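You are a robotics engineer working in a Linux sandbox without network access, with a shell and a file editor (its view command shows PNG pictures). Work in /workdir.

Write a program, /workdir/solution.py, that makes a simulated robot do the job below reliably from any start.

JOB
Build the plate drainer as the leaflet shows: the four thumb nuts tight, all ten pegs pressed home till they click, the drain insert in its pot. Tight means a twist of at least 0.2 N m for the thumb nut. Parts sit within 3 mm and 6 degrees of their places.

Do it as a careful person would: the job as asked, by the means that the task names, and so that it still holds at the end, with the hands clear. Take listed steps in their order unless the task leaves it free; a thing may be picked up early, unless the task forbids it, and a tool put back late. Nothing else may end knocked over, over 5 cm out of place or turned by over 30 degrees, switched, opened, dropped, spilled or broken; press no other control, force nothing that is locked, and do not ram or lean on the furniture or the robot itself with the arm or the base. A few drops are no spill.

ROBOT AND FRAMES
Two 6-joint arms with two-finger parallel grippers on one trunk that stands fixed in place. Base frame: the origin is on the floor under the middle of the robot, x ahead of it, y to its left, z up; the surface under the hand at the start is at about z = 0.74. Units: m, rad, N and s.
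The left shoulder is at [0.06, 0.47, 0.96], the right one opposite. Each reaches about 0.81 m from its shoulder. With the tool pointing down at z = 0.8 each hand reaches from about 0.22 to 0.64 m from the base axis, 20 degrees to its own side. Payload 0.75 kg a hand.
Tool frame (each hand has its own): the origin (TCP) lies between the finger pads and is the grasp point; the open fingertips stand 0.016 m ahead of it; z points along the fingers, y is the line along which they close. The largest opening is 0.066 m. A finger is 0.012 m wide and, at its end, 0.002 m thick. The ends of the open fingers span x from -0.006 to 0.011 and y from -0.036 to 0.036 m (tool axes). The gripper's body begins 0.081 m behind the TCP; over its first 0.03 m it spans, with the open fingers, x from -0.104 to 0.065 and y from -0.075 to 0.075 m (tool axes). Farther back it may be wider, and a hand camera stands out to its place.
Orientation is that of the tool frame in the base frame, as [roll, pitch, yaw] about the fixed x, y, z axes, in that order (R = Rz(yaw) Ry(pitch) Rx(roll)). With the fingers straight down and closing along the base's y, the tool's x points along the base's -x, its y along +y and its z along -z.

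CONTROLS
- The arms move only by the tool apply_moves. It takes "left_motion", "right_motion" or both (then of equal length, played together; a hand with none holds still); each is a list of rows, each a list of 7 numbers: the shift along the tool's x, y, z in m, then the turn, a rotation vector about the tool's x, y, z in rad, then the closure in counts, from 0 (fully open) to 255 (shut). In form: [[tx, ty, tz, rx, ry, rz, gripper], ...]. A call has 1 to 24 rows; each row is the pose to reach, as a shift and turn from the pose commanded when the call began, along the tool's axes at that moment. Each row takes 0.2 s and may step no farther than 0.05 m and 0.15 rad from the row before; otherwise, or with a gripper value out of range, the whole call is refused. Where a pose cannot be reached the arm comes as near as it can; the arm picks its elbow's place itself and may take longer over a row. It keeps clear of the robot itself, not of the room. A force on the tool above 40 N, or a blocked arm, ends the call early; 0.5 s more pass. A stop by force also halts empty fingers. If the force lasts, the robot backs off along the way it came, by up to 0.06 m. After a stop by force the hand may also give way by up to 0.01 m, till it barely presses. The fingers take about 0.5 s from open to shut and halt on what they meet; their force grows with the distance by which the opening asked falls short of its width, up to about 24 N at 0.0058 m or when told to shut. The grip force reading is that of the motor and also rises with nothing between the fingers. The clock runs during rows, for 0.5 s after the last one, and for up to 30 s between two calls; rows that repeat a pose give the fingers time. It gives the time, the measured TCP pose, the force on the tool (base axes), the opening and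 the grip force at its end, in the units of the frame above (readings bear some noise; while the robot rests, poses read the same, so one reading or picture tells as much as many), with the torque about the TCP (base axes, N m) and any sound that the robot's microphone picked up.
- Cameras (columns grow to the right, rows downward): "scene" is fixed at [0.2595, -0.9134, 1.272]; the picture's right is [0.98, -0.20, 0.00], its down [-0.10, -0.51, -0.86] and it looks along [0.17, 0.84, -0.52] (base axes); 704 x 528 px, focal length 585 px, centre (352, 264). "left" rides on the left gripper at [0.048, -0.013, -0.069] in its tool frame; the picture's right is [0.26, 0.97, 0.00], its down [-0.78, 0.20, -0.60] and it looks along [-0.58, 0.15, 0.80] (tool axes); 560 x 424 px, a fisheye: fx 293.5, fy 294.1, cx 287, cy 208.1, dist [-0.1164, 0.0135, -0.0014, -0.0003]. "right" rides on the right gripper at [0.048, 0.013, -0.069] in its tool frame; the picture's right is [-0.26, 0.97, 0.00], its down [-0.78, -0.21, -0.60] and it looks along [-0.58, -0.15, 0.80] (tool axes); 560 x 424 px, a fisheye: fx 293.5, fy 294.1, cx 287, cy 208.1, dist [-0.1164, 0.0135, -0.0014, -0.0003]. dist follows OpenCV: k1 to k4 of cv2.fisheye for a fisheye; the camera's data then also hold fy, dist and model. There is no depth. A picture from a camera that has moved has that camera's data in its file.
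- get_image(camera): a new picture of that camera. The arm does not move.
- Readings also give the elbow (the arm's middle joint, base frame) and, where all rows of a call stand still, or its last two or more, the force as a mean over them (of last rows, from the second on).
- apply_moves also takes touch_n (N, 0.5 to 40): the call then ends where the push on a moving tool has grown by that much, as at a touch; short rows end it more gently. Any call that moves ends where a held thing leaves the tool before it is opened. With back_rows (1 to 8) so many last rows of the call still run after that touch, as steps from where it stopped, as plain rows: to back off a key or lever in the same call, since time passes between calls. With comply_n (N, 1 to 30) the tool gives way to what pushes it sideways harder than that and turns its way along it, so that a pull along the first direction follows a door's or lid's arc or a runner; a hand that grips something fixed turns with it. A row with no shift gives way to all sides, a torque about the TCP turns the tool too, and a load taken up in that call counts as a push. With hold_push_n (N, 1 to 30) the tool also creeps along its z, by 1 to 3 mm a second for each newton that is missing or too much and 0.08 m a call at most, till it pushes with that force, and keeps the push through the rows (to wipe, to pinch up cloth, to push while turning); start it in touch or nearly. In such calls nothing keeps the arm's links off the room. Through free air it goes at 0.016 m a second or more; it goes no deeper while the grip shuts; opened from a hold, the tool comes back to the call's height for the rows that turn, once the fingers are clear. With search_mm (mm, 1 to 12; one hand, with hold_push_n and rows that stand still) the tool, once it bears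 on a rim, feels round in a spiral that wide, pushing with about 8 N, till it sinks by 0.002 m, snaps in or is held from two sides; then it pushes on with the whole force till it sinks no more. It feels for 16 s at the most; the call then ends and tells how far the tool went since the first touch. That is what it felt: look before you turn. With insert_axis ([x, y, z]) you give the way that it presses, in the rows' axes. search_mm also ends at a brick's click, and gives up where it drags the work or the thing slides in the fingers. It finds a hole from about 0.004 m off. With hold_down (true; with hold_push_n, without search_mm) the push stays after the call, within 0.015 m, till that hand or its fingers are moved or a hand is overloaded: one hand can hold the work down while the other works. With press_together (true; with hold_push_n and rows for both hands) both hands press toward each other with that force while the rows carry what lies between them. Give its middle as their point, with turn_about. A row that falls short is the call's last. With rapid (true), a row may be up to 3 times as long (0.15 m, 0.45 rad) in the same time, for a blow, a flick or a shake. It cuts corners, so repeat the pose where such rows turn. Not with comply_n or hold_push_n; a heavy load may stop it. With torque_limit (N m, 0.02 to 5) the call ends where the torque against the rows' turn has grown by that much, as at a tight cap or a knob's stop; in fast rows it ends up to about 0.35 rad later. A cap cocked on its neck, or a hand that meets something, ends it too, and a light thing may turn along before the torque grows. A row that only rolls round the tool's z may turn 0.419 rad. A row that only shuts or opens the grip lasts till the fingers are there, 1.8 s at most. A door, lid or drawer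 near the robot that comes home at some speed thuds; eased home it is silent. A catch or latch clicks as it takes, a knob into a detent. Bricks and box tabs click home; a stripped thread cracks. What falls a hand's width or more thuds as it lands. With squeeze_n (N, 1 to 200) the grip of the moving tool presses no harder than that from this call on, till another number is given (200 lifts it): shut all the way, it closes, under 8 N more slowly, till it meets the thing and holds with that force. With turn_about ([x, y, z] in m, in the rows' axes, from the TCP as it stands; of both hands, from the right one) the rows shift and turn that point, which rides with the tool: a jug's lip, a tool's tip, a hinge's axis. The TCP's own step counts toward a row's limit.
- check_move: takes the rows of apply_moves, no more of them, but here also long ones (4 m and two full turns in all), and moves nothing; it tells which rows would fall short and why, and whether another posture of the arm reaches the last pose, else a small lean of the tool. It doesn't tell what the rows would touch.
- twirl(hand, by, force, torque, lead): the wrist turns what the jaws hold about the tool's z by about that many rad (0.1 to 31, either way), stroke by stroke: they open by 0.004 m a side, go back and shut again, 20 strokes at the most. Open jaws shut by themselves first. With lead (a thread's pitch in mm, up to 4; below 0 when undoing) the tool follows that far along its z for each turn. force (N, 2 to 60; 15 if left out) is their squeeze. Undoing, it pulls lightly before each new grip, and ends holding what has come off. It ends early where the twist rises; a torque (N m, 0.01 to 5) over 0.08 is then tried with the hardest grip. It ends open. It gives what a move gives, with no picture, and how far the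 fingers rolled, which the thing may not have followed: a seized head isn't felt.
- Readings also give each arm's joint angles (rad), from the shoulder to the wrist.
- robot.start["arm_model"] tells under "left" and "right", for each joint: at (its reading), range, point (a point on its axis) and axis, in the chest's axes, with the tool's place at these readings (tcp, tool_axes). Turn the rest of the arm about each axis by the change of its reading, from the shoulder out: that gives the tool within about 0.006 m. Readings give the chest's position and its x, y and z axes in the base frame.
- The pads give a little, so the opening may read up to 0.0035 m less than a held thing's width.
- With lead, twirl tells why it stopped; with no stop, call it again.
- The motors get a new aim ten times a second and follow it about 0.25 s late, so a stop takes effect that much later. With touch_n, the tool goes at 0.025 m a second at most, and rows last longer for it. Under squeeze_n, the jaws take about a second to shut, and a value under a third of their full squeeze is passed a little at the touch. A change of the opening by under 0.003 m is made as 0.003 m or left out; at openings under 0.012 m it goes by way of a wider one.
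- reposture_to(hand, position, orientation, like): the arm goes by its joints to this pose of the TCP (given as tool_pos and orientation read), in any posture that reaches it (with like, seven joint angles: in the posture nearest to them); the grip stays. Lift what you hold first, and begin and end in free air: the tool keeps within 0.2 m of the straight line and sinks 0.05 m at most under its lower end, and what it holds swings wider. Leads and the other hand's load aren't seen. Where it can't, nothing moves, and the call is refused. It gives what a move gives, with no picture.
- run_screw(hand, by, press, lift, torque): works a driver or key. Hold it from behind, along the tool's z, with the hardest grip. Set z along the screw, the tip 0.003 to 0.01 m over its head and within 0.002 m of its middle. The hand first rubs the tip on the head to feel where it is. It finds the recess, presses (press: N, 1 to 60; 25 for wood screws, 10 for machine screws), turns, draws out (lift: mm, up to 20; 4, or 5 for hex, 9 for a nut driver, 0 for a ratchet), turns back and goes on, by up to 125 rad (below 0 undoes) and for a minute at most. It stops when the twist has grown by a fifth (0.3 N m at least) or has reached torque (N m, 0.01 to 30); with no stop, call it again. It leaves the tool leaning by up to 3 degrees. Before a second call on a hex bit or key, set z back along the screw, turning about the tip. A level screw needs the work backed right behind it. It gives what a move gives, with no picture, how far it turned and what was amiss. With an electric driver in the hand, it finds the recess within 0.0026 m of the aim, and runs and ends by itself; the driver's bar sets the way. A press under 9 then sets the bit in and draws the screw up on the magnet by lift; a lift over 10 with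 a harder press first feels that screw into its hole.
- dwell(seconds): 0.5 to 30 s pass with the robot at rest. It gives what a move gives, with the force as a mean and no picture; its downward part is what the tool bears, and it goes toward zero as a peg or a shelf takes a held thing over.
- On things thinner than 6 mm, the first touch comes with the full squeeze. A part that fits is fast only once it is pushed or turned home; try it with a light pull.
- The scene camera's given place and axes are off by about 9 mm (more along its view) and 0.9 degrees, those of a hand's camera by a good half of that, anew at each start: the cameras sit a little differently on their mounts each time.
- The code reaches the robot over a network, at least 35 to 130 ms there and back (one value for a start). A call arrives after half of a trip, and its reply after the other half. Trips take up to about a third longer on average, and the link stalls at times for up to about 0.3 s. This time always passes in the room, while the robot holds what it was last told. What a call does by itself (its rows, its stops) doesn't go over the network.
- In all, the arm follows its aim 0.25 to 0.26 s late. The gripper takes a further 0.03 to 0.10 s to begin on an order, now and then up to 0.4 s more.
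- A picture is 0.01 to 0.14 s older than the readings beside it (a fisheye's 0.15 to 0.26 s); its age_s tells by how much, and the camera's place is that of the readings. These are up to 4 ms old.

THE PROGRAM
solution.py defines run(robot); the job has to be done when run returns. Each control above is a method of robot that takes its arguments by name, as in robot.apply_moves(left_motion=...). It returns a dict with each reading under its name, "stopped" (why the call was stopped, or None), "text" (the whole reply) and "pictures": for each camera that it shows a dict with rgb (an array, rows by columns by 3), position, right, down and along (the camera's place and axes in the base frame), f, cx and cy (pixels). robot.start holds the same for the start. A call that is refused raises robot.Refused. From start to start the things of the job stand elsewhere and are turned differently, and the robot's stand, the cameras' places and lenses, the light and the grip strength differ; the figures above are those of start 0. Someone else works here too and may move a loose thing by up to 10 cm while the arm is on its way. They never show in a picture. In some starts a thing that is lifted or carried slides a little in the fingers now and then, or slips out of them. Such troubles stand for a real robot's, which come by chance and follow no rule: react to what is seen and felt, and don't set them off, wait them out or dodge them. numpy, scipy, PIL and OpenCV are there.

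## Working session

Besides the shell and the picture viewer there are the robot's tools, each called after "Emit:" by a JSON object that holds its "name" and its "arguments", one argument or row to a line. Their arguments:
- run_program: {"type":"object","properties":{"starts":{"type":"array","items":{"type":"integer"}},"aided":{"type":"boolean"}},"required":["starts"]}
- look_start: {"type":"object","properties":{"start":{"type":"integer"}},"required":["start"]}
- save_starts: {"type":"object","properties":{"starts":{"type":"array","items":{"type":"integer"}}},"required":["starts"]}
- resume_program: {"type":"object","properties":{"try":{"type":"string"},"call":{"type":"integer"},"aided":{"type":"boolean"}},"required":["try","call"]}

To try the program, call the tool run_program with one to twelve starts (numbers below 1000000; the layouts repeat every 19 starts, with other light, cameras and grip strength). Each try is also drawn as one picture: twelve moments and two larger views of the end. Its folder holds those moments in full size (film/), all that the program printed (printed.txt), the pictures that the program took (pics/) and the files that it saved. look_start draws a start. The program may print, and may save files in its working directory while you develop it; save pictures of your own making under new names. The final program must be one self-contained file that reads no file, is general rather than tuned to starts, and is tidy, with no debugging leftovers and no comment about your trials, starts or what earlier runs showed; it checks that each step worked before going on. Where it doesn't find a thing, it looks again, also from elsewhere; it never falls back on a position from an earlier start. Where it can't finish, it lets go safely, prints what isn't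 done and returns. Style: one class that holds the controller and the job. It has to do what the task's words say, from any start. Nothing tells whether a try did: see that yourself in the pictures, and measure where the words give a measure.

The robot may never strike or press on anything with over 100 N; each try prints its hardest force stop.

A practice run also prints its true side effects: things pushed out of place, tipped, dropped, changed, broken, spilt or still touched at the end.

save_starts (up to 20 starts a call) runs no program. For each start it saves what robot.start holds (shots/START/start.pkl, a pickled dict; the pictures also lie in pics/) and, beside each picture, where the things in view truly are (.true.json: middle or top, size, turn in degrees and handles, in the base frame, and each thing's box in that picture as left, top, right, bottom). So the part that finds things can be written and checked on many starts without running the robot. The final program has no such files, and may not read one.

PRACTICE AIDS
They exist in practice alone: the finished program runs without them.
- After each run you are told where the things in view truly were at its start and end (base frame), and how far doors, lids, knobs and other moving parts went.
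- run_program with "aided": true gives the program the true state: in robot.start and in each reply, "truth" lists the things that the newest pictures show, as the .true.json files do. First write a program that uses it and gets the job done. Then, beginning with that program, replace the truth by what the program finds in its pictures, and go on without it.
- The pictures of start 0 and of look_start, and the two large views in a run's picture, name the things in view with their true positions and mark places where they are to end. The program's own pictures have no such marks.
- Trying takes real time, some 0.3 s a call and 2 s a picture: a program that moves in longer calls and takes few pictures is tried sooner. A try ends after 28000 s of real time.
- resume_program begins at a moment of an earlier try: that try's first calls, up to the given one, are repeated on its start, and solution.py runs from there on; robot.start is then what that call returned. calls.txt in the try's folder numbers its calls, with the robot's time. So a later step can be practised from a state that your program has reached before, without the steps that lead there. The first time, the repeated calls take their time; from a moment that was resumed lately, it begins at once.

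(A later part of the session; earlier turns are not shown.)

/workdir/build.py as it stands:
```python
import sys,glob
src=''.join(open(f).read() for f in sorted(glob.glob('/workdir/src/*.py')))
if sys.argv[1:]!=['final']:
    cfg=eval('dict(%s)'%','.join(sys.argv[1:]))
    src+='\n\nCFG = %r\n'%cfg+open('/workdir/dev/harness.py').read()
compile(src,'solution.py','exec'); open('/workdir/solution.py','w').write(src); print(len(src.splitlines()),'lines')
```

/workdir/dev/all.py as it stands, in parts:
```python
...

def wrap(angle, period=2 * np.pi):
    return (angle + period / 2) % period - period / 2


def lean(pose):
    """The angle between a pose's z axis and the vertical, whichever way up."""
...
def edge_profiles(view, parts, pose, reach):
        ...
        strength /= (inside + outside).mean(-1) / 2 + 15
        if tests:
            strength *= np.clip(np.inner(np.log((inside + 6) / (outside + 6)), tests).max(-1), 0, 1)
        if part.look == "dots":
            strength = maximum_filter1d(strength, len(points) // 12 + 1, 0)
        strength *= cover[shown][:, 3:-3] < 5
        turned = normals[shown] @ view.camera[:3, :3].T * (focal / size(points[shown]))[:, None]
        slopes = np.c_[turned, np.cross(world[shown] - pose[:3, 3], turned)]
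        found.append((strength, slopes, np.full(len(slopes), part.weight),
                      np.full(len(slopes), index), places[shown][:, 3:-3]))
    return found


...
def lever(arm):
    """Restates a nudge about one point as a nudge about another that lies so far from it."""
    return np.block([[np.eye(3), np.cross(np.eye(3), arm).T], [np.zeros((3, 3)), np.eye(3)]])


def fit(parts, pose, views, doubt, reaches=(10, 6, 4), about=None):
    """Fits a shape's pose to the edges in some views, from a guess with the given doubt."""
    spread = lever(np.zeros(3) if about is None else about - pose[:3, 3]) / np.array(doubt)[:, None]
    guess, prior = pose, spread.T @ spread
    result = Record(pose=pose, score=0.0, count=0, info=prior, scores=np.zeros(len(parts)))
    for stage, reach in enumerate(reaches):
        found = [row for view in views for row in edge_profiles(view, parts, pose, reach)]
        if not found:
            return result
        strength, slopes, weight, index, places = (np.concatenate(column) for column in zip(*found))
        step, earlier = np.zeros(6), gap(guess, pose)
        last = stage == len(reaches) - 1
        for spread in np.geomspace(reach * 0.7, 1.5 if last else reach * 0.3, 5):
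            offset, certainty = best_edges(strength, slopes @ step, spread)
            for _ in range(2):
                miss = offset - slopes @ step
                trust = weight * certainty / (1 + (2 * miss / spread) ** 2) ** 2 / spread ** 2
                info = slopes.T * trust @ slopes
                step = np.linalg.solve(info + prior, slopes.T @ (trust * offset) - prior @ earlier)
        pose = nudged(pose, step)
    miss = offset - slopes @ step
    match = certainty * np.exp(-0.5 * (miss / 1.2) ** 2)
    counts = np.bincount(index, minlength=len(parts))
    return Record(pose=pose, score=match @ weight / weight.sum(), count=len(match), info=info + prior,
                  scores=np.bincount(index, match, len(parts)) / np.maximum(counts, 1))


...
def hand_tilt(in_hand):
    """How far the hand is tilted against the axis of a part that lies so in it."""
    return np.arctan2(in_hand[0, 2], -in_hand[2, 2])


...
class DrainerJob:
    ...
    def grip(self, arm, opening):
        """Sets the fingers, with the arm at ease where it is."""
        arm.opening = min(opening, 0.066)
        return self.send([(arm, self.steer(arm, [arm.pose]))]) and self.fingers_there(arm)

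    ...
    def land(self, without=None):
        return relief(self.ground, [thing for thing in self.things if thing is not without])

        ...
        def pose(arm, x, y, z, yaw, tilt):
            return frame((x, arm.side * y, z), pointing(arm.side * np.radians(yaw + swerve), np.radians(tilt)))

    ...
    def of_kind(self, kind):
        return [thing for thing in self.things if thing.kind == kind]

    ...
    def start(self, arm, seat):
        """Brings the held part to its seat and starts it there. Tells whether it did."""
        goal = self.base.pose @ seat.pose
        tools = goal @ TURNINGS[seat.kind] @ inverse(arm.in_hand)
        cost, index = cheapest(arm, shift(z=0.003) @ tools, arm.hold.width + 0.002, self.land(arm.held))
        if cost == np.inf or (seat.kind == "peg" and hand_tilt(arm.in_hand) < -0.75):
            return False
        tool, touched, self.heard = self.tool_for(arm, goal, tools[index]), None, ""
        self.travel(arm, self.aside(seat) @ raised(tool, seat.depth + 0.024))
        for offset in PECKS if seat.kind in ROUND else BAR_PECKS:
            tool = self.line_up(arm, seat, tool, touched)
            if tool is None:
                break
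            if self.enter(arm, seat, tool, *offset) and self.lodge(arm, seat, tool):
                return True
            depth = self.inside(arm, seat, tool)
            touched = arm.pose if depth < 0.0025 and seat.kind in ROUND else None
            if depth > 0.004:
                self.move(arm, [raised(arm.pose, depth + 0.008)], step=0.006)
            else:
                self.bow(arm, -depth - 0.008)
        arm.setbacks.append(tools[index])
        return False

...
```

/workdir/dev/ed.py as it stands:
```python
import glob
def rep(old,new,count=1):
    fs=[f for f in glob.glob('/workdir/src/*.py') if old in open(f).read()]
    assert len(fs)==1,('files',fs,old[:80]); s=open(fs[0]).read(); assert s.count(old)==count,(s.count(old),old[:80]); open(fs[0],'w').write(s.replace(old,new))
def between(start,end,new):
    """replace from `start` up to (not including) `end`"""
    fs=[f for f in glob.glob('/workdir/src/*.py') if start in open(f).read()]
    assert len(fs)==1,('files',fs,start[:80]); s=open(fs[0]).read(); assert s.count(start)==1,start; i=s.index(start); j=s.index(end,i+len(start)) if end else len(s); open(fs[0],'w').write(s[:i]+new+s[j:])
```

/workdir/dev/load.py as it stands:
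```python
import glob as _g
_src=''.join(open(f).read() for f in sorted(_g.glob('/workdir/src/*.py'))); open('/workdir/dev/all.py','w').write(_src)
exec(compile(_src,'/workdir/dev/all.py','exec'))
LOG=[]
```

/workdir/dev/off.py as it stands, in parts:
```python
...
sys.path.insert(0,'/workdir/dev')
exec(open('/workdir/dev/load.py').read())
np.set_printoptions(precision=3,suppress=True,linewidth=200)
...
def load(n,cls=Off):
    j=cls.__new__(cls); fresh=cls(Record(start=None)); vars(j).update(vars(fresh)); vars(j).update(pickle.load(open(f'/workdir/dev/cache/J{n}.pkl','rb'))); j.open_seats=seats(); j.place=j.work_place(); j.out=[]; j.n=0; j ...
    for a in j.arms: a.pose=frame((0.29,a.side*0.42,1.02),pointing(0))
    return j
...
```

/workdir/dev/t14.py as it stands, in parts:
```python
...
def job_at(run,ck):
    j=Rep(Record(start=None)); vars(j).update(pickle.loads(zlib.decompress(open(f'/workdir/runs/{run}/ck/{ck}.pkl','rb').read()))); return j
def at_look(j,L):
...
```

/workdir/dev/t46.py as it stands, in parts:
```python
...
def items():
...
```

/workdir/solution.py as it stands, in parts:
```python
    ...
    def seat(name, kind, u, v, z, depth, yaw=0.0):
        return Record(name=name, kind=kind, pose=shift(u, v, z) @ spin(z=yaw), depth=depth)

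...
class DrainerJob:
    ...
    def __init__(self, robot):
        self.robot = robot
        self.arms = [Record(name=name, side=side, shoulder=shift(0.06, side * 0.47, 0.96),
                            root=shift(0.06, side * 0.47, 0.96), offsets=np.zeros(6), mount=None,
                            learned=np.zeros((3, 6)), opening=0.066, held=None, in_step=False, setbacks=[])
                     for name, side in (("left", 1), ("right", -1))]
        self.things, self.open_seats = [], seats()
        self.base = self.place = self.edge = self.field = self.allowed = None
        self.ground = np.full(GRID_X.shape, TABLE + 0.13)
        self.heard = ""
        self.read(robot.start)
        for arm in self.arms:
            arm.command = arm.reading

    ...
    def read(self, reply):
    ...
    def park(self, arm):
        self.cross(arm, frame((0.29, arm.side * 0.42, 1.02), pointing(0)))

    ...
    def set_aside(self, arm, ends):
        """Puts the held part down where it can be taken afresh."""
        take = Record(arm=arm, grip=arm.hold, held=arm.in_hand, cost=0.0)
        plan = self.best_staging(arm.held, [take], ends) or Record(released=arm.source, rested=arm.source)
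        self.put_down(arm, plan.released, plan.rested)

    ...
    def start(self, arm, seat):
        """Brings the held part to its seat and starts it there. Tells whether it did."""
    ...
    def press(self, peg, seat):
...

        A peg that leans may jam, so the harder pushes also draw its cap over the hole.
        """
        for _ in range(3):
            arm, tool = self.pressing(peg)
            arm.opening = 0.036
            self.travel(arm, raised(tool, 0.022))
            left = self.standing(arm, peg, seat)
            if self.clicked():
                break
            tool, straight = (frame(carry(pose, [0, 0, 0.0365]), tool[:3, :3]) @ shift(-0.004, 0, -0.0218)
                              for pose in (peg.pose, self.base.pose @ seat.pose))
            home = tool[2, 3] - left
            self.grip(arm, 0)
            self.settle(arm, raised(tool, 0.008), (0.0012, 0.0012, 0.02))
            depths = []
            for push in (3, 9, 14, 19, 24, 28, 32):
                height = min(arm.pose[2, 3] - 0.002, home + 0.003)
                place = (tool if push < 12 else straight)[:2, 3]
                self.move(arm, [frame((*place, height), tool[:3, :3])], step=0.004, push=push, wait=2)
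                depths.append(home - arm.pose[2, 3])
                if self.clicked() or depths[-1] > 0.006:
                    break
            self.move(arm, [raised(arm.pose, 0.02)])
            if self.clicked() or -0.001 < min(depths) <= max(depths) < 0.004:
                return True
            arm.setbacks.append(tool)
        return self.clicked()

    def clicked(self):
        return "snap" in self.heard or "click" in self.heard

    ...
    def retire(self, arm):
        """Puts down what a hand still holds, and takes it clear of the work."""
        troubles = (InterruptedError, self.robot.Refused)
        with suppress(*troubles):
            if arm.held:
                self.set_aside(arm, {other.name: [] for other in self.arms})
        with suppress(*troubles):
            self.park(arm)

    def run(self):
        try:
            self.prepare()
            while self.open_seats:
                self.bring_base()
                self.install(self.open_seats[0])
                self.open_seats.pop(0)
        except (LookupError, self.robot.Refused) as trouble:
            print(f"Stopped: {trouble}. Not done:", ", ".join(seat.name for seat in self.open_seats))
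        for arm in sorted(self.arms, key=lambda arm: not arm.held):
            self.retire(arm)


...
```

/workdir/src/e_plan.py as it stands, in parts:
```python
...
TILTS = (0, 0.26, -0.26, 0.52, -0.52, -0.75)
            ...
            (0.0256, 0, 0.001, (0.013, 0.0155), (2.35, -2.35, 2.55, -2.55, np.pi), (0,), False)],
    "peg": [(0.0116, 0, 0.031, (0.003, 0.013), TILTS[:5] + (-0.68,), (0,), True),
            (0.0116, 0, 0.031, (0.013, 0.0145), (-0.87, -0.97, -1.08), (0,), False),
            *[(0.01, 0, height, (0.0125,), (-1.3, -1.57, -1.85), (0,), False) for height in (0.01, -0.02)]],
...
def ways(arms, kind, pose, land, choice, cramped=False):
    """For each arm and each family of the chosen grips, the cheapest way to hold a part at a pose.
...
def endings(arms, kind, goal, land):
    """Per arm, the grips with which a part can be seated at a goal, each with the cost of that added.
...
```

```bash
cd /workdir && cat dev/harness.py
```

```text
# ======== development harness (not part of the final file)
import os, pickle, zlib, time, traceback
LOG = []
np.set_printoptions(precision=4, suppress=True, linewidth=220)
OUT = open("log.txt", "w", buffering=1)
S = Record(n=0, t=0.0, depth=0, looks=[], truth=None, job=None, calls=[], moves=[], t0=time.time())
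def say(*a): OUT.write("  " * S.depth + " ".join(map(str, a)) + "\n")
def mm(v): return "(" + ",".join("%.1f" % (1000 * x) for x in v) + ")"
def brief(a):
    if isinstance(a, Record):
        if hasattr(a, "side"): return a.name
        if hasattr(a, "depth"): return a.name
        if hasattr(a, "kind"): return "%s@%s l%d" % (a.kind, mm(a.pose[:3, 3]), np.degrees(lean(a.pose)))
        if hasattr(a, "grip"): return "%s a%.2f r%.1f o%.0f c%.1f" % (a.arm.name, a.grip.family[1], a.grip.family[0], a.grip.opening * 1000, a.cost)
        return "."
    if isinstance(a, np.ndarray): return mm(a[:3, 3]) + "l%d" % np.degrees(lean(a)) if a.shape == (4, 4) else str(a) if a.size < 7 else "."
    if isinstance(a, (list, dict, tuple)): return "."
    if isinstance(a, float): return "%.4g" % a
    return str(a)
class Proxy:
    def __init__(s, robot): s._r = robot; s.start = robot.start; s.Refused = robot.Refused
    def __getattr__(s, name):
        def call(**kw):
            try: r = getattr(s._r, name)(**kw)
            except s.Refused as e:
                say("REFUSED", name, e); raise
            S.n += 1
            if "truth" in r: S.truth = r["truth"]
            if name == "get_image" and (r.get("heard") or "heard" in r["text"]): say("#%d image HEARD" % S.n, r.get("heard"), r["text"][-200:])
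            if name == "get_image" and not getattr(S, "shown", 0): S.shown = 1; say("image keys", list(r), repr(r["text"][:300]))
            if "time_s" in r and name != "get_image":
                S.t = r["time_s"]; hs = [h for h in ("left", "right") if h + "_motion" in kw or kw.get("hand") == h]
                o = "#%d %.1f %s" % (S.n, S.t, name[:3])
                for h in hs:
                    arm = S.job.arms[h == "right"]; P = frame(r[h + "_tool_pos"], Rotation.from_euler("xyz", r[h + "_orientation"]).as_matrix())
                    q, st = backward(inverse(arm.shoulder) @ P); T = arm.root @ forward(q[0] + arm.offsets)[0]
                    o += " %s%s %s s%.3f q5=%.2f F%s Tz%.2f w%.1f" % (h[0].upper(), len(kw.get(h + "_motion", [])), mm(T[:3, 3]), st[0], q[0][5], np.round(r[h + "_wrist_force"]).astype(int).tolist(), np.dot(r[h + "_ft_torque"], P[:3, 2]), 1000 * r[h + "_grip_width"])
                if r.get("stopped"): o += " STOP " + str(r["stopped"])[:150]
                if "short by" in r["text"]: o += " SHORT " + r["text"][max(r["text"].find("short by") - 40, 0):][:160].replace("\n", " ")
                if r.get("heard"): o += " HEARD " + str(r["heard"])
                say(o); S.calls.append((S.n, name, kw, {k: v for k, v in r.items() if k not in ("pictures", "truth")}))
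            return r
        return call
_fit = fit
def fit(parts, pose, views, *a, **k):
    r = _fit(parts, pose, views, *a, **k)
    if S.looks and len(views) == 1 and views[0].rgb is S.rgb:
        kind = next((k for k, v in SHAPES.items() if v is parts), None)
        S.looks[-1]["fits"].append(dict(kind=kind, guess=pose, pose=r.pose, score=r.score, count=r.count, camera=views[0].camera, scores=r.scores))
    return r
S.rgb = None
def dump():
    pickle.dump(dict(looks=S.looks, calls=S.calls, moves=S.moves), open("looks.pkl", "wb"))
class Dev(DrainerJob):
    def picture(s, arm):
        v = DrainerJob.picture(s, arm); S.rgb = v.rgb
        S.looks.append(dict(n=S.n, arm=arm.name, lens=v.lens, given=v.given, reading=v.reading, width=v.width, truth=S.truth, fits=[]))
        return v
    def look(s, arm):
        v = DrainerJob.look(s, arm)
        S.looks[-1].update(camera=v.camera, mount=arm.mount, pose=arm.pose, held=arm.held and (arm.held.kind, arm.in_hand), things=[(t.kind, t.pose, t.seat and t.seat.name, t is arm.held) for t in s.things])
        say("look #%d" % S.n); return v
    def move(s, arm, goals, **k):
        q0 = arm.joints; r = DrainerJob.move(s, arm, goals, **k); e = gap(goals[-1], arm.pose)
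        S.moves.append(dict(n=S.n, arm=arm.name, q0=q0, q=arm.joints, aim=backward(inverse(arm.shoulder) @ arm.command)[0][0], want=backward(inverse(arm.root) @ goals[-1])[0][0] - arm.offsets, way=arm.way, k=k, e=e, done=r, held=arm.held and arm.held.kind))
        say("   e" + mm(e[:3]), "".join(map(str, arm.way))); return r
    def checkpoint(s):
        os.makedirs("ck", exist_ok=True)
        open("ck/%d.pkl" % S.n, "wb").write(zlib.compress(pickle.dumps({k: v for k, v in vars(s).items() if k != "robot" and not callable(v)}), 1)); dump()
        say("CHECKPOINT", S.n, "t %.0f wall %.0f" % (S.t, time.time() - S.t0))
def traced(name, short):
    inner = getattr(Dev, name)
    def outer(s, *a, **k):
        head = name + " " + " ".join(x for x in map(brief, a) if x != ".")
        if name == "install" or (name == "bring_base" and not getattr(S, "brought", 0) and not setattr(S, "brought", 1)) or (name in CFG.get("ck", ())): s.checkpoint()
        if name == "install" and (CFG.get("stop") and CFG["stop"] in a[0].name): raise LookupError("dev stop")
        if name == "install" and any(x in a[0].name for x in CFG.get("skip", ())): return
        if name == "install": S.seat_t = S.t
        if name == "pick" and S.t - getattr(S, "seat_t", S.t) > 520: raise LookupError("dev time limit")
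        if not short: say(">", head)
        f0 = len(S.looks[-1]["fits"]) if S.looks else 0; l0 = len(S.looks)
        S.depth += 1
        err = None
        try: r = inner(s, *a, **k)
        except InterruptedError as e: err = e; r = "ASTRAY"
        finally: S.depth -= 1
        if short:
            fits = S.looks[-1]["fits"][f0:] if len(S.looks) == l0 and l0 else []
            best = max(fits, key=lambda f: f["score"], default=None)
            say("-", head, "=", brief(r), "" if not best else "[%d fits s%.2f n%d d%s r%s]" % (len(fits), best["score"], best["count"], mm(gap(fits[0]["guess"], best["pose"])[:3]), mm(gap(fits[0]["guess"], best["pose"])[3:])))
        else: say("<", name, brief(r))
        if err: raise err
        return r
    setattr(Dev, name, outer)
for n in "bring_base install pick put_down restage set_aside drag find_base fit_in enter lodge sink screw tighten press check line_up find_again search let_go prepare wiggle travel swivel make_room start retire turn_over".split():
    if hasattr(Dev, n): traced(n, False)
for n in "sight_base sight_loose sight_held aim standing".split():
    if hasattr(Dev, n): traced(n, True)
def run(robot):
    p = Proxy(robot)
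    if CFG.get("resume"):
        job = Dev.__new__(Dev); vars(job).update(pickle.loads(zlib.decompress(open(CFG["resume"], "rb").read()))); job.robot = p
        S.n = int(os.path.basename(CFG["resume"])[:-4]); job.prepare = lambda: None
        if CFG.get("nodrag"): job.bring_base = lambda: None
        for a in job.arms: a.setbacks = getattr(a, "setbacks", [])
        if not hasattr(job, "place"): job.place = job.work_place()
    else: job = Dev(p)
    S.job = job
    try:
        if CFG.get("script"): exec(open(CFG["script"]).read(), {**globals(), "job": job})
        else: job.run()
    except Exception:
        say(traceback.format_exc()); print(traceback.format_exc()[-700:])
    dump(); print("calls %d sim %.0f wall %.0f" % (S.n, S.t, time.time() - S.t0))
```

```bash
cd /workdir && cat > dev/e1.py <<'E'
exec(open('/workdir/dev/ed.py').read())
rep('''            if self.clicked() or -0.001 < min(depths) <= max(depths) < 0.004:
                return True
            arm.setbacks.append(tool)
''','''            if self.clicked():
                break
            if -0.001 < min(depths) <= max(depths) < 0.004:
                print(f"No click was heard from {seat.name}, but it bears the whole force at its full depth.")
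                return True
            arm.setbacks.append(tool)
''')
rep('''        troubles = (InterruptedError, self.robot.Refused)
        with suppress(*troubles):
            if arm.held:
                self.set_aside(arm, {other.name: [] for other in self.arms})
        with suppress(*troubles):
            self.park(arm)
''','''        with suppress(*self.troubles):
            if arm.held:
                self.set_aside(arm, {other.name: [] for other in self.arms})
        with suppress(*self.troubles):
            self.park(arm)
''')
rep('''        except (LookupError, self.robot.Refused) as trouble:''','''            print("The drainer is built.")
        except self.troubles as trouble:''')
rep('''        self.robot = robot
''','''        self.robot, self.troubles = robot, (LookupError, ValueError, InterruptedError, robot.Refused)
''')
E
python3 dev/e1.py; sed -i 's/Rep(Record(start=None))/Rep(Record(start=None,Refused=KeyError))/; s/cls(Record(start=None))/cls(Record(start=None,Refused=KeyError))/' dev/*.py
python3 build.py final; cat > dev/unused.py <<'E'
import ast,re,collections
src=open('/workdir/solution.py').read(); t=ast.parse(src)
names=collections.Counter(n.id for n in ast.walk(t) if isinstance(n,ast.Name) and isinstance(n.ctx,ast.Load)); attrs=collections.Counter(n.attr for n in ast.walk(t) if isinstance(n,ast.Attribute) and isinstance(n.ctx,ast.Load))
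for n in ast.walk(t):
    if isinstance(n,ast.FunctionDef):
        if not names[n.name] and not attrs[n.name]: print('unused def',n.name)
        loads={x.id for x in ast.walk(n) if isinstance(x,ast.Name) and isinstance(x.ctx,ast.Load)}
        for x in ast.walk(n):
            if isinstance(x,ast.Name) and isinstance(x.ctx,ast.Store) and x.id not in loads and x.id!='_': print('unused var',n.name,x.id)
        for a in n.args.args:
            if a.arg not in loads and a.arg not in('self','_'): print('unused arg',n.name,a.arg)
    if isinstance(n,(ast.Import,ast.ImportFrom)):
        for a in n.names:
            if not names[a.asname or a.name]: print('unused import',a.name)
    if isinstance(n,ast.Call) and getattr(n.func,'id','')=='Record':
        for k in n.keywords:
            if k.arg and not attrs[k.arg]: print('unused field',k.arg)
    if isinstance(n,ast.Attribute) and isinstance(n.ctx,ast.Store) and not attrs[n.attr]: print('unused attr',n.attr)
for n in t.body:
    if isinstance(n,ast.Assign):
        for x in ast.walk(n):
            if isinstance(x,ast.Name) and isinstance(x.ctx,ast.Store) and not names[x.id]: print('unused const',x.id)
print('triple blanks',[src[:m.start()].count('\n') for m in re.finditer(r'\n\n\n\n',src)],'long',[i for i,l in enumerate(src.splitlines()) if len(l)>120 or l!=l.rstrip()])
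print([ (src[:m.start()].count('\n')) for m in re.finditer(r'[^\n]\n\n# ------',src)])
E
python3 dev/unused.py; grep -n '#' solution.py | grep -v -- '-----' | cut -c1-140; grep -n -B3 -- '# ------' solution.py | grep -v '^--' | awk -F'[-:]' '{print}' | cut -c1-100 | head -70
```

```text
2119 lines
unused def wrap
unused var fit places
unused def __init__
triple blanks [] long []
[]
266:# Per look: the colour mix whose step locates an edge, and log-colour mixes
267:# in one of which the inside has to exceed the outside by about one.
365:        if part.look == "green":  # glare bleaches the wood round it, so the red is given back
506:# How things stand out from above: tint, height, length, width, and the band round them;
507:# last, how well the shape then has to fit. Under DARK, the length is that between two opposite holes.
708:# Where each kind may be held: width between the pads, roll and height of the grip on the part,
709:# how far out on the fingers it may lie, tilts of the hand (below zero the camera is low),
710:# shifts along a bar, and whether the part can be seated from there.
733:# Per kind: the lean from which it falls back upright, and the level patch that it needs.
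935:        if kind == "nut":  # one that is let go at a slant may roll a little
972:# The left hand's poses for the survey: x, y, z, yaw and tilt in degrees. The right mirrors them.
980:# How far each joint stays from its aim while its angle falls, rests or rises: of itself,
981:# and per metre of the lever on which the hand's weight pulls at it.
989:# Where a part is tried on its seat, each time after a fresh look: outward from the shoulder, and across.
990:# A bar is tried along its length, away from the camera, since that is where a picture leaves most doubt.
995:# The grips on a rail's end for turning it end over end, and the tool's way over the middle of a free lane.
22-AROUND = np.array([(0, 0), (-1, 0), (1, 0), (0, 1), (0, -1)])
23-
24-
25:# ---------------------------------------------------------------- geometry
103-    return left @ right
104-
105-
106:# ---------------------------------------------------------------- kinematics
147-                 np.arctan2(rest[:, 2, 1], -rest[:, 2, 0])], stretch
148-
149-
150:# ---------------------------------------------------------------- shapes
261-    return shift(z=level - underside(kind, pose)) @ pose
262-
263-
264:# ---------------------------------------------------------------- pictures
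496-    return best_fit(finger_shape(0.066), guesses, steady, [0.008] * 3 + [0.006] * 3, (16, 8, 4))
497-
498-
499:# ---------------------------------------------------------------- finding things
695-    return edge, slope, start
696-
697-
698:# ---------------------------------------------------------------- planning
967-    return sorted(plans, key=lambda plan: plan.rank)
968-
969-
970:# ---------------------------------------------------------------- the job
1068-        for arm in self.arms:
1069-            arm.command = arm.reading
1070-
1071:    # ------------------------------------------------------------ moving
1215-    def park(self, arm):
1216-        self.cross(arm, frame((0.29, arm.side * 0.42, 1.02), pointing(0)))
1217-
1218:    # ------------------------------------------------------------ seeing
1470-            self.find_base()
1471-        return self.search(thing.kind, thing.pose[:3, 3])
1472-
1473:    # ------------------------------------------------------------ handling
1623-        arm.in_hand = swung(np.eye(4), cap, angle) @ arm.in_hand
1624-        self.move(arm, [raised(arm.pose, 0.02)])
1625-
1626:    # ------------------------------------------------------------ drawing the base near
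1716-            raise LookupError("the base was lost from sight")
1717-        self.shift_base(result.pose)
1718-
1719:    # ------------------------------------------------------------ starting parts on their seat
1916-        way, thing = min(options, key=lambda option: option[0].cost)
1917-        return self.pick(thing, way) and self.fit_in(way.arm, seat, ends)
1918-
1919:    # ------------------------------------------------------------ making parts fast
```

```bash
cd /workdir && cat > dev/e1.py <<'E'
exec(open('/workdir/dev/ed.py').read())
rep('''def wrap(angle, period=2 * np.pi):
    return (angle + period / 2) % period - period / 2


''','')
rep('''        found.append((strength, slopes, np.full(len(slopes), part.weight),
                      np.full(len(slopes), index), places[shown][:, 3:-3]))''','''        found.append((strength, slopes, np.full(len(slopes), part.weight), np.full(len(slopes), index)))''')
rep('''strength, slopes, weight, index, places = (''','''strength, slopes, weight, index = (''')
rep('''    spread = lever(np.zeros(3) if about is None else about - pose[:3, 3]) / np.array(doubt)[:, None]
    guess, prior = pose, spread.T @ spread
''','''    firmness = lever(np.zeros(3) if about is None else about - pose[:3, 3]) / np.array(doubt)[:, None]
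    guess, prior = pose, firmness.T @ firmness
''')
E
python3 dev/e1.py
python3 - <<'E'
p='/workdir/dev/load.py'; s=open(p).read()
s=s.replace("; open('/workdir/dev/all.py','w')",".replace('np.full(len(slopes), index)))','np.full(len(slopes), index), places[shown][:, 3:-3]))').replace('strength, slopes, weight, index = (','strength, slopes, weight, index, _ = ('); open('/workdir/dev/all.py','w')"); open(p,'w').write(s)
E
python3 build.py final; python3 dev/unused.py; ./py dev/ov.py 054_start68 671; ./py dev/off.py 19 49; ./py dev/t46.py new; python3 build.py
```

```text
2114 lines
unused def __init__
triple blanks [] long []
[]
19(0) base y-15 picks 23 worst 3.4 4s
49(11) base y-15 picks 26 worst 4.3 6s
new 362 unseen 23 score pct [0.5521 0.614  0.6971 0.7726 0.8349] <.55 4 time 0.23297437259392276
2233 lines
```

```bash
cd /workdir && cat > dev/t51.py <<'E'
exec(open('/workdir/dev/t14.py').read().split("if __name__")[0])
R=pickle.load(open('/tmp/t46_new.pkl','rb')); print([(k[0][9:],k[1],round(r[1],2),r[2] is not None and round(r[2][-1],2)) for k,r in R.items() if not r[0]])
j=job_at('053_start73',528); seat=j.open_seats[0]; land=j.land(); print(seat.name,j.base.pose[:3,3])
ends=endings(j.arms,'peg',j.base.pose@seat.pose,land)
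for a in ends: print(a,sorted({(g.tilt,round(g.cost,1)) for g in ends[a] if g.opening>.025},key=lambda x:x[1])[:12])
for t in j.of_kind('peg'):
    print(t.pose[:3,3],[(w.arm.name[0],w.grip.tilt,round(w.cost,1)) for w in ways(j.arms,'peg',t.pose,land,lambda arm:ends[arm.name])])
E
./py dev/t51.py | sed 's/np.float64//g'; grep -h "peg.* a0\.[25]" v/off*.txt | head -30; for r in 046 047 049 053 054; do dev/sm $r | tr '|' '\n' | grep -E 'p[fn][1-5]:.* [RL]0\.[25]' ; done
```

```text
[('48', 759, (0.57), (0.0)), ('48', 761, (0.69), (0.29)), ('71', 857, (0.53), (0.16)), ('71', 1046, (0.59), (0.49)), ('71', 1173, (0.69), (0.47)), ('73', 540, (0.58), (0.0)), ('73', 547, (0.68), (0.0)), ('73', 549, (0.61), (0.0)), ('73', 551, (0.55), (0.0)), ('73', 561, (0.7), (0.0)), ('73', 563, (0.69), (0.0)), ('73', 571, (0.7), (0.0)), ('73', 573, (0.72), (0.0)), ('73', 580, (0.73), (0.0)), ('68', 707, (0.55), (0.47)), ('68', 741, (0.56), (0.4)), ('68', 743, (0.54), (0.39)), ('68', 1023, (0.61), (0.46)), ('68', 1027, (0.6), (0.36)), ('68', 1029, (0.6), (0.35)), ('68', 1031, (0.57), (0.46)), ('68', 1040, (0.71), (0.46)), ('90', 703, (0.69), (0.45))]
peg 1 of the far row [ 0.3652 -0.0092  0.74  ]
left [(0, (0.1)), (-0.26, (0.2)), (0.26, (0.6)), (-0.52, (0.8)), (0, (0.8)), (-0.26, (0.9)), (0.52, (1.1)), (0.26, (1.3)), (-0.52, (1.4)), (0.52, (1.8)), (-0.68, (2.7)), (-0.68, (3.4))]
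right [(-0.52, (2.5)), (0.52, (2.7)), (-0.52, (2.8)), (-0.68, (2.8)), (0.52, (3.0)), (-0.68, (3.4)), (-0.87, (11.0)), (-0.87, (11.7)), (-0.97, (11.8)), (-0.97, (12.5)), (-1.08, (12.7)), (-1.08, (13.4))]
[ 0.4238 -0.3591  0.7929] [('r', 0.52, (3.1)), ('r', -0.52, (3.2)), ('r', -0.68, (3.8)), ('r', -0.87, (12.6)), ('r', -0.97, (15.3)), ('r', -1.08, (18.1))]
[ 0.472  -0.399   0.7934] [('r', 0.52, (3.0)), ('r', -0.52, (3.1)), ('r', -0.68, (3.8)), ('r', -0.87, (12.6)), ('r', -0.97, (13.8))]
[ 0.4216 -0.4353  0.7933] [('r', 0.52, (3.1)), ('r', -0.52, (3.2)), ('r', -0.68, (3.8)), ('r', -0.87, (12.5)), ('r', -0.97, (13.9)), ('r', -1.08, (15.2))]
[ 0.423  -0.3973  0.7932] [('r', 0.52, (3.0)), ('r', -0.52, (3.2)), ('r', -0.68, (3.8)), ('r', -0.87, (12.6)), ('r', -0.97, (13.8)), ('r', -1.08, (15.0))]
[ 0.426  -0.283   0.7927] [('r', 0.52, (3.1)), ('r', -0.52, (3.1)), ('r', -0.68, (3.8)), ('r', -0.87, (12.4)), ('r', -0.97, (13.6)), ('r', -1.08, (14.8))]
[ 0.4714 -0.4367  0.7934] [('r', 0.52, (3.0)), ('r', -0.52, (3.1)), ('r', -0.68, (3.8)), ('r', -0.87, (12.5)), ('r', -0.97, (14.2)), ('r', -1.08, (18.3))]
[ 0.4249 -0.3213  0.7926] [('r', 0.52, (3.1)), ('r', -0.52, (3.1)), ('r', -0.68, (3.8)), ('r', -0.87, (12.4)), ('r', -0.97, (13.5)), ('r', -1.08, (14.8))]
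[ 0.4737 -0.3606  0.7923] [('r', 0.52, (3.1)), ('r', -0.52, (3.1)), ('r', -0.68, (3.8)), ('r', -0.87, (12.5)), ('r', -0.97, (15.9))]
[ 0.4748 -0.3225  0.7921] [('r', 0.52, (3.1)), ('r', -0.52, (3.1)), ('r', -0.68, (3.8)), ('r', -0.87, (12.5)), ('r', -0.97, (13.6)), ('r', -1.08, (14.8))]
[ 0.4755 -0.2844  0.7922] [('r', 0.52, (3.1)), ('r', -0.52, (3.1)), ('r', -0.68, (3.8)), ('r', -0.87, (12.6)), ('r', -0.97, (13.7)), ('r', -1.08, (14.9))]
  pick peg [ 0.472 -0.432  0.793] l0 R s0.518 t29 a0.52 c3.4 => peg 1 of the far row R s0.567 t29 c1.8
  pick peg [ 0.423 -0.343  0.793] l0 R s0.491 t29 a0.52 c3.5 => peg 1 of the far row R s0.572 t29 c2.1
  pick peg [ 0.427 -0.38   0.792] l0 R s0.483 t29 a0.52 c3.1 => peg 1 of the far row R s0.565 t29 c1.6
  pick peg [ 0.477 -0.432  0.793] l0 R s0.523 t29 a0.52 c3.1 => peg 1 of the far row R s0.565 t29 c1.6
  pick peg [ 0.472 -0.432  0.793] l0 R s0.519 t29 a0.52 c3.4 => peg 1 of the far row R s0.567 t29 c1.8
  pick peg [ 0.423 -0.344  0.793] l0 R s0.491 t29 a0.52 c3.4 => peg 1 of the far row R s0.568 t29 c1.8
  pick peg [ 0.427 -0.305  0.792] l0 R s0.507 t29 a0.52 c3.1 => peg 1 of the far row R s0.565 t29 c1.6
  pick peg [ 0.428 -0.318  0.792] l0 R s0.503 t29 a0.52 c3.1 => peg 1 of the far row R s0.565 t29 c1.7
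 [528] pf1: R0.52----+<snap> 93s 
```

```bash
cd /workdir && cat > dev/e1.py <<'E'
exec(open('/workdir/dev/ed.py').read())
rep('''(0.003, 0.013), TILTS[:5] + (-0.68,), (0,), True),''','''(0.003, 0.013), TILTS[:3] + (-0.52, -0.68), (0,), True),''')
rep('''(0.013, 0.0145), (-0.87, -0.97, -1.08), (0,), False),''','''(0.013, 0.0145), (0.52, -0.87, -0.97, -1.08), (0,), False),''')
rep('''(seat.kind == "peg" and hand_tilt(arm.in_hand) < -0.75):''','''(seat.kind == "peg" and not -0.75 < hand_tilt(arm.in_hand) < 0.4):''')
E
python3 dev/e1.py; ./py dev/off.py | tr '\n' '|'; grep -h "peg.* a0\.[25]" v/off*.txt | head; python3 build.py; awk 'length>120' src/*.py
```

```text
19(0) base y-15 picks 23 worst 3.4 5s|20(1) base y-15 picks 24 worst 3.4 6s|21(2) base y-27 picks 25 worst 5.6 6s|22(3) base y22 picks 26 worst 5.6 8s|23(4) base y-15 picks 26 worst 3.2 5s|24(5) base y-29 picks 24 worst 4.5 5s|25(6) base y-15 picks 24 worst 5.7 4s|26(7) base y-15 picks 23 worst 3.3 4s|27(8) base y-31 picks 26 worst 3.9 7s|28(9) base y-15 picks 24 worst 3.5 4s|29(10) base y-15 picks 23 worst 4.3 4s|30(11) base y-15 picks 27 worst 4.2 5s|31(12) base y20 picks 24 worst 5.4 4s|33(14) base y16 picks 25 worst 7.3 5s|34(15) base y-15 picks 24 worst 6.3 4s|35(16) base y-15 picks 25 worst 4.6 5s|36(17) base y20 picks 25 worst 5.3 5s|37(18) base y-21 picks 24 worst 3.0 4s|38(0) base y-15 picks 23 worst 3.4 4s|39(1) base y-15 picks 24 worst 3.2 4s|40(2) base y-29 picks 24 worst 8.4 5s|41(3) base y22 picks 26 worst 5.6 5s|42(4) base y-15 picks 26 worst 3.3 6s|43(5) base y-29 picks 24 worst 4.3 5s|44(6) base y-15 picks 24 worst 5.6 4s|45(7) base y-15 picks 23 worst 3.4 4s|46(8) base y-29 picks 26 worst 3.9 6s|47(9) base y-15 picks 24 worst 4.3 4s|48(10) base y-15 picks 24 worst 4.2 4s|49(11) base y-15 picks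 26 worst 4.3 5s|50(12) base y20 picks 24 worst 5.4 4s|51(13) base y-15 picks 23 worst 6.8 4s|52(14) base y18 picks 25 worst 7.6 5s|53(15) base y-15 picks 24 worst 7.0 4s|54(16) base y-15 picks 24 worst 3.2 6s FAIL no plan for insert at [ 0.38  -0.016  0.74 ]|55(17) base y20 picks 25 worst 5.3 5s|56(18) base y-23 picks 24 worst 2.8 4s|59(2) base y-25 picks 25 worst 5.4 5s|2233 lines
```

Emit:
{"name": "run_program", "arguments": {
  "starts": [57,60,61,75]
}}

```text
start 57: the program ran to its end; ended at 1369 s after 846 calls; force stops 0; side effects: none; picture: runs/055_start57/film.png
truly, at the start (base frame, m): drainer base middle [0.523, -0.039, 0.764], turned -96.0 degrees; short bearer middle [0.327, -0.031, 0.748], turned 66.0 degrees; peg rail middle [0.477, 0.285, 0.759], turned -2.0 degrees; short bearer middle [0.554, 0.216, 0.758], turned -2.0 degrees; peg rail middle [0.52, 0.363, 0.759], turned 11.0 degrees; cutlery pot middle [0.312, -0.386, 0.786], turned 99.0 degrees; drain insert middle [0.354, -0.294, 0.8], turned 57.0 degrees; thumb nut middle [0.447, -0.513, 0.747], turned -42.0 degrees; thumb nut middle [0.337, -0.21, 0.747], turned -84.0 degrees; thumb nut middle [0.608, -0.245, 0.751], turned -2.0 degrees; thumb nut middle [0.396, -0.486, 0.747], turned 95.0 degrees; plate peg middle [0.425, -0.279, 0.792], turned -90.0 degrees; plate peg middle [0.425, -0.317, 0.792], turned -90.0 degrees; plate peg middle [0.425, -0.355, 0.792], turned -90.0 degrees; plate peg middle [0.425, -0.393, 0.792], turned -90.0 degrees; plate peg middle [0.425, -0.431, 0.792], turned -90.0 degrees
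truly, at the end (base frame, m): drainer base middle [0.374, 0.0, 0.764], turned -96.0 degrees; short bearer middle [0.367, -0.065, 0.754], turned -6.0 degrees; peg rail middle [0.334, 0.043, 0.771], turned -96.0 degrees; short bearer middle [0.389, 0.142, 0.754], turned 174.0 degrees; peg rail middle [0.423, 0.034, 0.771], turned -96.0 degrees; cutlery pot middle [0.361, -0.126, 0.786], turned -38.0 degrees; drain insert middle [0.36, -0.126, 0.8], turned 85.0 degrees; thumb nut middle [0.323, -0.061, 0.787], turned -85.0 degrees; thumb nut middle [0.412, -0.07, 0.787], turned -128.0 degrees; thumb nut middle [0.344, 0.146, 0.787], turned 56.0 degrees; thumb nut middle [0.434, 0.137, 0.787], turned -58.0 degrees; plate peg middle [0.333, 0.044, 0.81], turned -80.0 degrees; plate peg middle [0.33, 0.011, 0.809], turned -80.0 degrees; plate peg middle [0.326, -0.021, 0.809], turned -35.0 degrees; plate peg middle [0.337, 0.076, 0.809], turned -170.0 degrees; plate peg middle [0.34, 0.107, 0.809], turned -171.0 degrees
The drainer is built.
calls 846 sim 1369 wall 3130

start 60: the program ran to its end; ended at 1867 s after 1135 calls; force stops 0; side effects: none; picture: runs/055_start60/film.png
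truly, at the start (base frame, m): drainer base middle [0.496, 0.075, 0.764], turned -86.0 degrees; short bearer middle [0.282, 0.232, 0.748], turned 97.0 degrees; peg rail middle [0.447, 0.379, 0.759], turned 1.0 degrees; short bearer middle [0.509, 0.335, 0.758], turned 179.0 degrees; peg rail middle [0.48, 0.536, 0.755], turned 128.0 degrees; cutlery pot middle [0.573, -0.225, 0.79], turned 17.0 degrees; drain insert middle [0.355, -0.408, 0.79], turned 48.0 degrees; thumb nut middle [0.28, -0.016, 0.747], turned 151.0 degrees; thumb nut middle [0.303, 0.08, 0.747], turned 163.0 degrees; thumb nut middle [0.331, -0.076, 0.747], turned 105.0 degrees; thumb nut middle [0.58, -0.291, 0.757], turned -61.0 degrees; plate peg middle [0.375, -0.179, 0.792], turned -90.0 degrees; plate peg middle [0.375, -0.217, 0.792], turned -90.0 degrees; plate peg middle [0.375, -0.255, 0.792], turned -90.0 degrees; plate peg middle [0.375, -0.293, 0.792], turned -90.0 degrees; plate peg middle [0.375, -0.331, 0.792], turned -90.0 degrees
truly, at the end (base frame, m): drainer base middle [0.376, 0.027, 0.764], turned -94.0 degrees; short bearer middle [0.371, -0.039, 0.754], turned -5.0 degrees; peg rail middle [0.334, 0.069, 0.771], turned -94.0 degrees; short bearer middle [0.387, 0.169, 0.754], turned 176.0 degrees; peg rail middle [0.424, 0.062, 0.771], turned -94.0 degrees; cutlery pot middle [0.367, -0.099, 0.786], turned -106.0 degrees; drain insert middle [0.368, -0.098, 0.8], turned 89.0 degrees; thumb nut middle [0.416, -0.042, 0.787], turned 141.0 degrees; thumb nut middle [0.326, -0.035, 0.787], turned 45.0 degrees; thumb nut middle [0.342, 0.172, 0.787], turned -82.0 degrees; thumb nut middle [0.432, 0.165, 0.787], turned 135.0 degrees; plate peg middle [0.421, 0.03, 0.809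], turned 62.0 degrees; plate peg middle [0.426, 0.094, 0.809], turned 62.0 degrees; plate peg middle [0.334, 0.069, 0.809], turned 70.0 degrees; plate peg middle [0.332, 0.037, 0.809], turned -93.0 degrees; plate peg middle [0.329, 0.005, 0.809], turned -21.0 degrees
The drainer is built.
calls 1135 sim 1867 wall 4016

start 61: the program ran to its end; ended at 1403 s after 920 calls; force stops 0; side effects: none; picture: runs/055_start61/film.png
truly, at the start (base frame, m): drainer base middle [0.542, -0.002, 0.764], turned -93.0 degrees; short bearer middle [0.338, -0.014, 0.748], turned -106.0 degrees; peg rail middle [0.458, 0.318, 0.759], turned 3.0 degrees; short bearer middle [0.358, 0.16, 0.748], turned 178.0 degrees; peg rail middle [0.414, 0.402, 0.759], turned -3.0 degrees; cutlery pot middle [0.514, -0.465, 0.78], turned 90.0 degrees; drain insert middle [0.371, -0.431, 0.79], turned -54.0 degrees; thumb nut middle [0.575, -0.212, 0.757], turned 22.0 degrees; thumb nut middle [0.299, -0.442, 0.747], turned -141.0 degrees; thumb nut middle [0.408, -0.181, 0.747], turned -178.0 degrees; thumb nut middle [0.365, -0.177, 0.747], turned 164.0 degrees; plate peg middle [0.425, -0.229, 0.792], turned -90.0 degrees; plate peg middle [0.425, -0.267, 0.792], turned -90.0 degrees; plate peg middle [0.425, -0.305, 0.792], turned -90.0 degrees; plate peg middle [0.425, -0.343, 0.792], turned -90.0 degrees; plate peg middle [0.425, -0.381, 0.792], turned -90.0 degrees
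truly, at the end (base frame, m): drainer base middle [0.372, -0.013, 0.764], turned -94.0 degrees; short bearer middle [0.366, -0.078, 0.754], turned 176.0 degrees; peg rail middle [0.419, 0.022, 0.771], turned 86.0 degrees; short bearer middle [0.382, 0.129, 0.754], turned 176.0 degrees; peg rail middle [0.329, 0.029, 0.771], turned -94.0 degrees; cutlery pot middle [0.363, -0.138, 0.786], turned 131.0 degrees; drain insert middle [0.364, -0.138, 0.8], turned -14.0 degrees; thumb nut middle [0.337, 0.132, 0.787], turned -76.0 degrees; thumb nut middle [0.427, 0.125, 0.787], turned -154.0 degrees; thumb nut middle [0.412, -0.082, 0.787], turned 11.0 degrees; thumb nut middle [0.322, -0.075, 0.787], turned -154.0 degrees; plate peg middle [0.422, 0.054, 0.809], turned 70.0 degrees; plate peg middle [0.331, 0.06, 0.809], turned -80.0 degrees; plate peg middle [0.329, 0.028, 0.809], turned -35.0 degrees; plate peg middle [0.327, -0.004, 0.809], turned -79.0 degrees; plate peg middle [0.324, -0.036, 0.809], turned -49.0 degrees
The drainer is built.
calls 920 sim 1403 wall 3150

start 75: the program ran to its end; ended at 1377 s after 840 calls; force stops 0; side effects: none; picture: runs/055_start75/film.png
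truly, at the start (base frame, m): drainer base middle [0.545, -0.038, 0.764], turned -88.0 degrees; short bearer middle [0.445, 0.391, 0.753], turned -14.0 degrees; peg rail middle [0.486, 0.265, 0.759], turned 4.0 degrees; short bearer middle [0.324, 0.128, 0.754], turned -100.0 degrees; peg rail middle [0.485, 0.313, 0.759], turned -178.0 degrees; cutlery pot middle [0.301, -0.32, 0.785], turned 0.0 degrees; drain insert middle [0.632, -0.336, 0.8], turned 75.0 degrees; thumb nut middle [0.317, -0.159, 0.747], turned -148.0 degrees; thumb nut middle [0.334, -0.213, 0.747], turned -128.0 degrees; thumb nut middle [0.335, -0.416, 0.757], turned -80.0 degrees; thumb nut middle [0.411, -0.49, 0.747], turned 127.0 degrees; plate peg middle [0.425, -0.279, 0.792], turned -90.0 degrees; plate peg middle [0.425, -0.317, 0.792], turned -90.0 degrees; plate peg middle [0.425, -0.355, 0.792], turned -90.0 degrees; plate peg middle [0.425, -0.393, 0.792], turned -90.0 degrees; plate peg middle [0.425, -0.431, 0.792], turned -90.0 degrees
truly, at the end (base frame, m): drainer base middle [0.38, 0.0, 0.764], turned -97.0 degrees; short bearer middle [0.396, 0.141, 0.754], turned -7.0 degrees; peg rail middle [0.34, 0.043, 0.771], turned -96.0 degrees; short bearer middle [0.372, -0.066, 0.754], turned -7.0 degrees; peg rail middle [0.429, 0.033, 0.771], turned 83.0 degrees; cutlery pot middle [0.365, -0.125, 0.786], turned -114.0 degrees; drain insert middle [0.365, -0.124, 0.8], turned 114.0 degrees; thumb nut middle [0.328, -0.06, 0.787], turned -82.0 degrees; thumb nut middle [0.417, -0.07, 0.787], turned -164.0 degrees; thumb nut middle [0.441, 0.136, 0.787], turned -138.0 degrees; thumb nut middle [0.352, 0.146, 0.787], turned 49.0 degrees; plate peg middle [0.436, 0.097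, 0.809], turned 84.0 degrees; plate peg middle [0.342, 0.074, 0.81], turned 100.0 degrees; plate peg middle [0.339, 0.043, 0.809], turned -7.0 degrees; plate peg middle [0.336, 0.01, 0.809], turned -6.0 degrees; plate peg middle [0.332, -0.021, 0.809], turned -36.0 degrees
The drainer is built.
calls 840 sim 1377 wall 3056
```

```bash
cd /workdir; dev/sm 055 | tr '|' '\n'
```

```text
== 055_start57
[42] bring_base: RESTAGE R0.00 d 71s 
 [70] right bearer: R0.00+ 31s 
 [89] left bearer: L0.00+ 39s 
 [112] far rail: L-0.26+ 24s 
 [129] near rail: L0.00-+ 31s 
 [152] far right nut: R0.00+.......t. 119s 
 [227] near right nut: R0.00+.......t. 145s 
 [306] far left nut: RESTAGE R0.26 L0.00+.......t. 167s 
 [398] near left nut: RESTAGE R-0.85 L0.00+.......t. 161s 
 [489] pf1: R-0.68+<snap> 53s 
 [522] pf2: R-0.52--+<snap> 68s 
 [568] pf3: R-0.52+<snap> 54s 
 [600] pf4: R-0.26+<snap> 39s 
 [628] pf5: R-0.26+<snap> 31s 
 [652] pn1: R-0.52+<snap> 45s 
 [681] pn2: R-0.52+<snap> 51s 
 [712] pn3: R-0.26--+<snap> 53s 
 [748] pn4: R-0.26-+<snap> 41s 
 [778] pn5: R0.00+<snap> 31s 
 [801] pot: R-0.26+ 29s 
 [822] insert: R0.00+ 34s
== 055_start60
[42] bring_base: RESTAGE R0.00 RESTAGE R-0.26 RESTAGE L0.52 RESTAGE R0.00 d 129s 
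 [110] right bearer: L0.26--+wwwwwwL+wwwwL+wwwwL+wwwwwL+wwwwwL+w 245s 
 [255] left bearer: L0.00+ 35s 
 [278] far rail: L-0.26+ 36s 
 [301] near rail: L0.00+ 28s 
 [319] far right nut: R0.00+.......t. 142s 
 [406] near right nut: R0.00+.......t. 141s 
 [483] far left nut: RESTAGE R0.00 L0.00 FINDBASE SEARCH L0.00+.......tt. 218s 
 [603] near left nut: RESTAGE R-0.26 L0.00+.......tt.t. 199s 
 [723] pf1: R-0.68-+<snap> 64s 
 [762] pf2: R-0.68+<snap> 55s 
 [793] pf3: R-0.52+<snap> 60s 
 [829] pf4: R-0.52-+<snap> 59s 
 [869] pf5: R-0.26 SEARCH R-0.26+<snap> 57s 
 [905] pn1: R-0.52-+<snap> 64s 
 [947] pn2: R-0.52---+<snap> 81s 
 [1003] pn3: R-0.52+<snap> 55s 
 [1036] pn4: R-0.26+<snap> 49s 
 [1070] pn5: R-0.26+<snap> 36s 
 [1096] pot: R0.00+ 28s 
 [1115] insert: R0.00+ 32s
== 055_start61
[42] bring_base: RESTAGE R0.00 RESTAGE R0.00 RESTAGE L0.00 RESTAGE R-0.26 d 119s 
 [111] right bearer: R0.00+ 32s 
 [132] left bearer: L0.00+ 30s 
 [151] far rail: L-0.26+wwwwL--+ 74s 
 [201] near rail: L0.00+ 23s 
 [217] far right nut: R0.00+.......t. 133s 
 [295] near right nut: R0.00+.......t. 128s 
 [371] far left nut: RESTAGE R0.00 L0.00+.......t. 151s 
 [469] near left nut: RESTAGE R-0.26 L0.00+.......tt. 147s 
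 [563] pf1: R-0.52+<snap> 55s 
 [598] pf2: R-0.52-+<snap> 57s 
 [635] pf3: R-0.52--+<snap> 61s 
 [679] pf4: R-0.26+<snap> 36s 
 [706] pf5: R-0.26+<snap> 32s 
 [732] pn1: R-0.52+<snap> 51s 
 [762] pn2: R-0.26+<snap> 44s 
 [789] pn3: R-0.26+<snap> 39s 
 [816] pn4: R-0.26+<snap> 35s 
 [842] pn5: R0.00-+<snap> 44s 
 [877] pot: R0.00-+ 27s 
 [898] insert: R0.00+ 33s
== 055_start75
[42] bring_base: RESTAGE R-0.52 RESTAGE R0.00 d 81s 
 [85] right bearer: R0.00+ 38s 
 [108] left bearer: L0.00+ 30s 
 [127] far rail: L-0.26+ 26s 
 [145] near rail: L0.00-+ 35s 
 [170] far right nut: R0.00+.......tt. 136s 
 [249] near right nut: R0.00 !sight_loose SEARCH R0.00+.......t. 144s 
 [330] far left nut: RESTAGE R-0.26 L0.00+.......t. 144s 
 [416] near left nut: RESTAGE R-0.26 L0.00+.......tt. 164s 
 [513] pf1: R-0.68+<snap> 56s 
 [546] pf2: R-0.52+<snap> 53s 
 [577] pf3: R-0.52+<snap> 55s 
 [608] pf4: R-0.26+<snap> 39s 
 [635] pf5: R-0.26+<snap> 36s 
 [661] pn1: R-0.52+<snap> 50s 
 [689] pn2: R-0.52<snap>+ 49s 
 [716] pn3: R-0.26+<snap> 50s 
 [746] pn4: R-0.26+<snap> 39s 
 [772] pn5: R0.00+<snap> 37s 
 [798] pot: R-0.26+ 27s 
 [817] insert: R-0.26+ 35s
```

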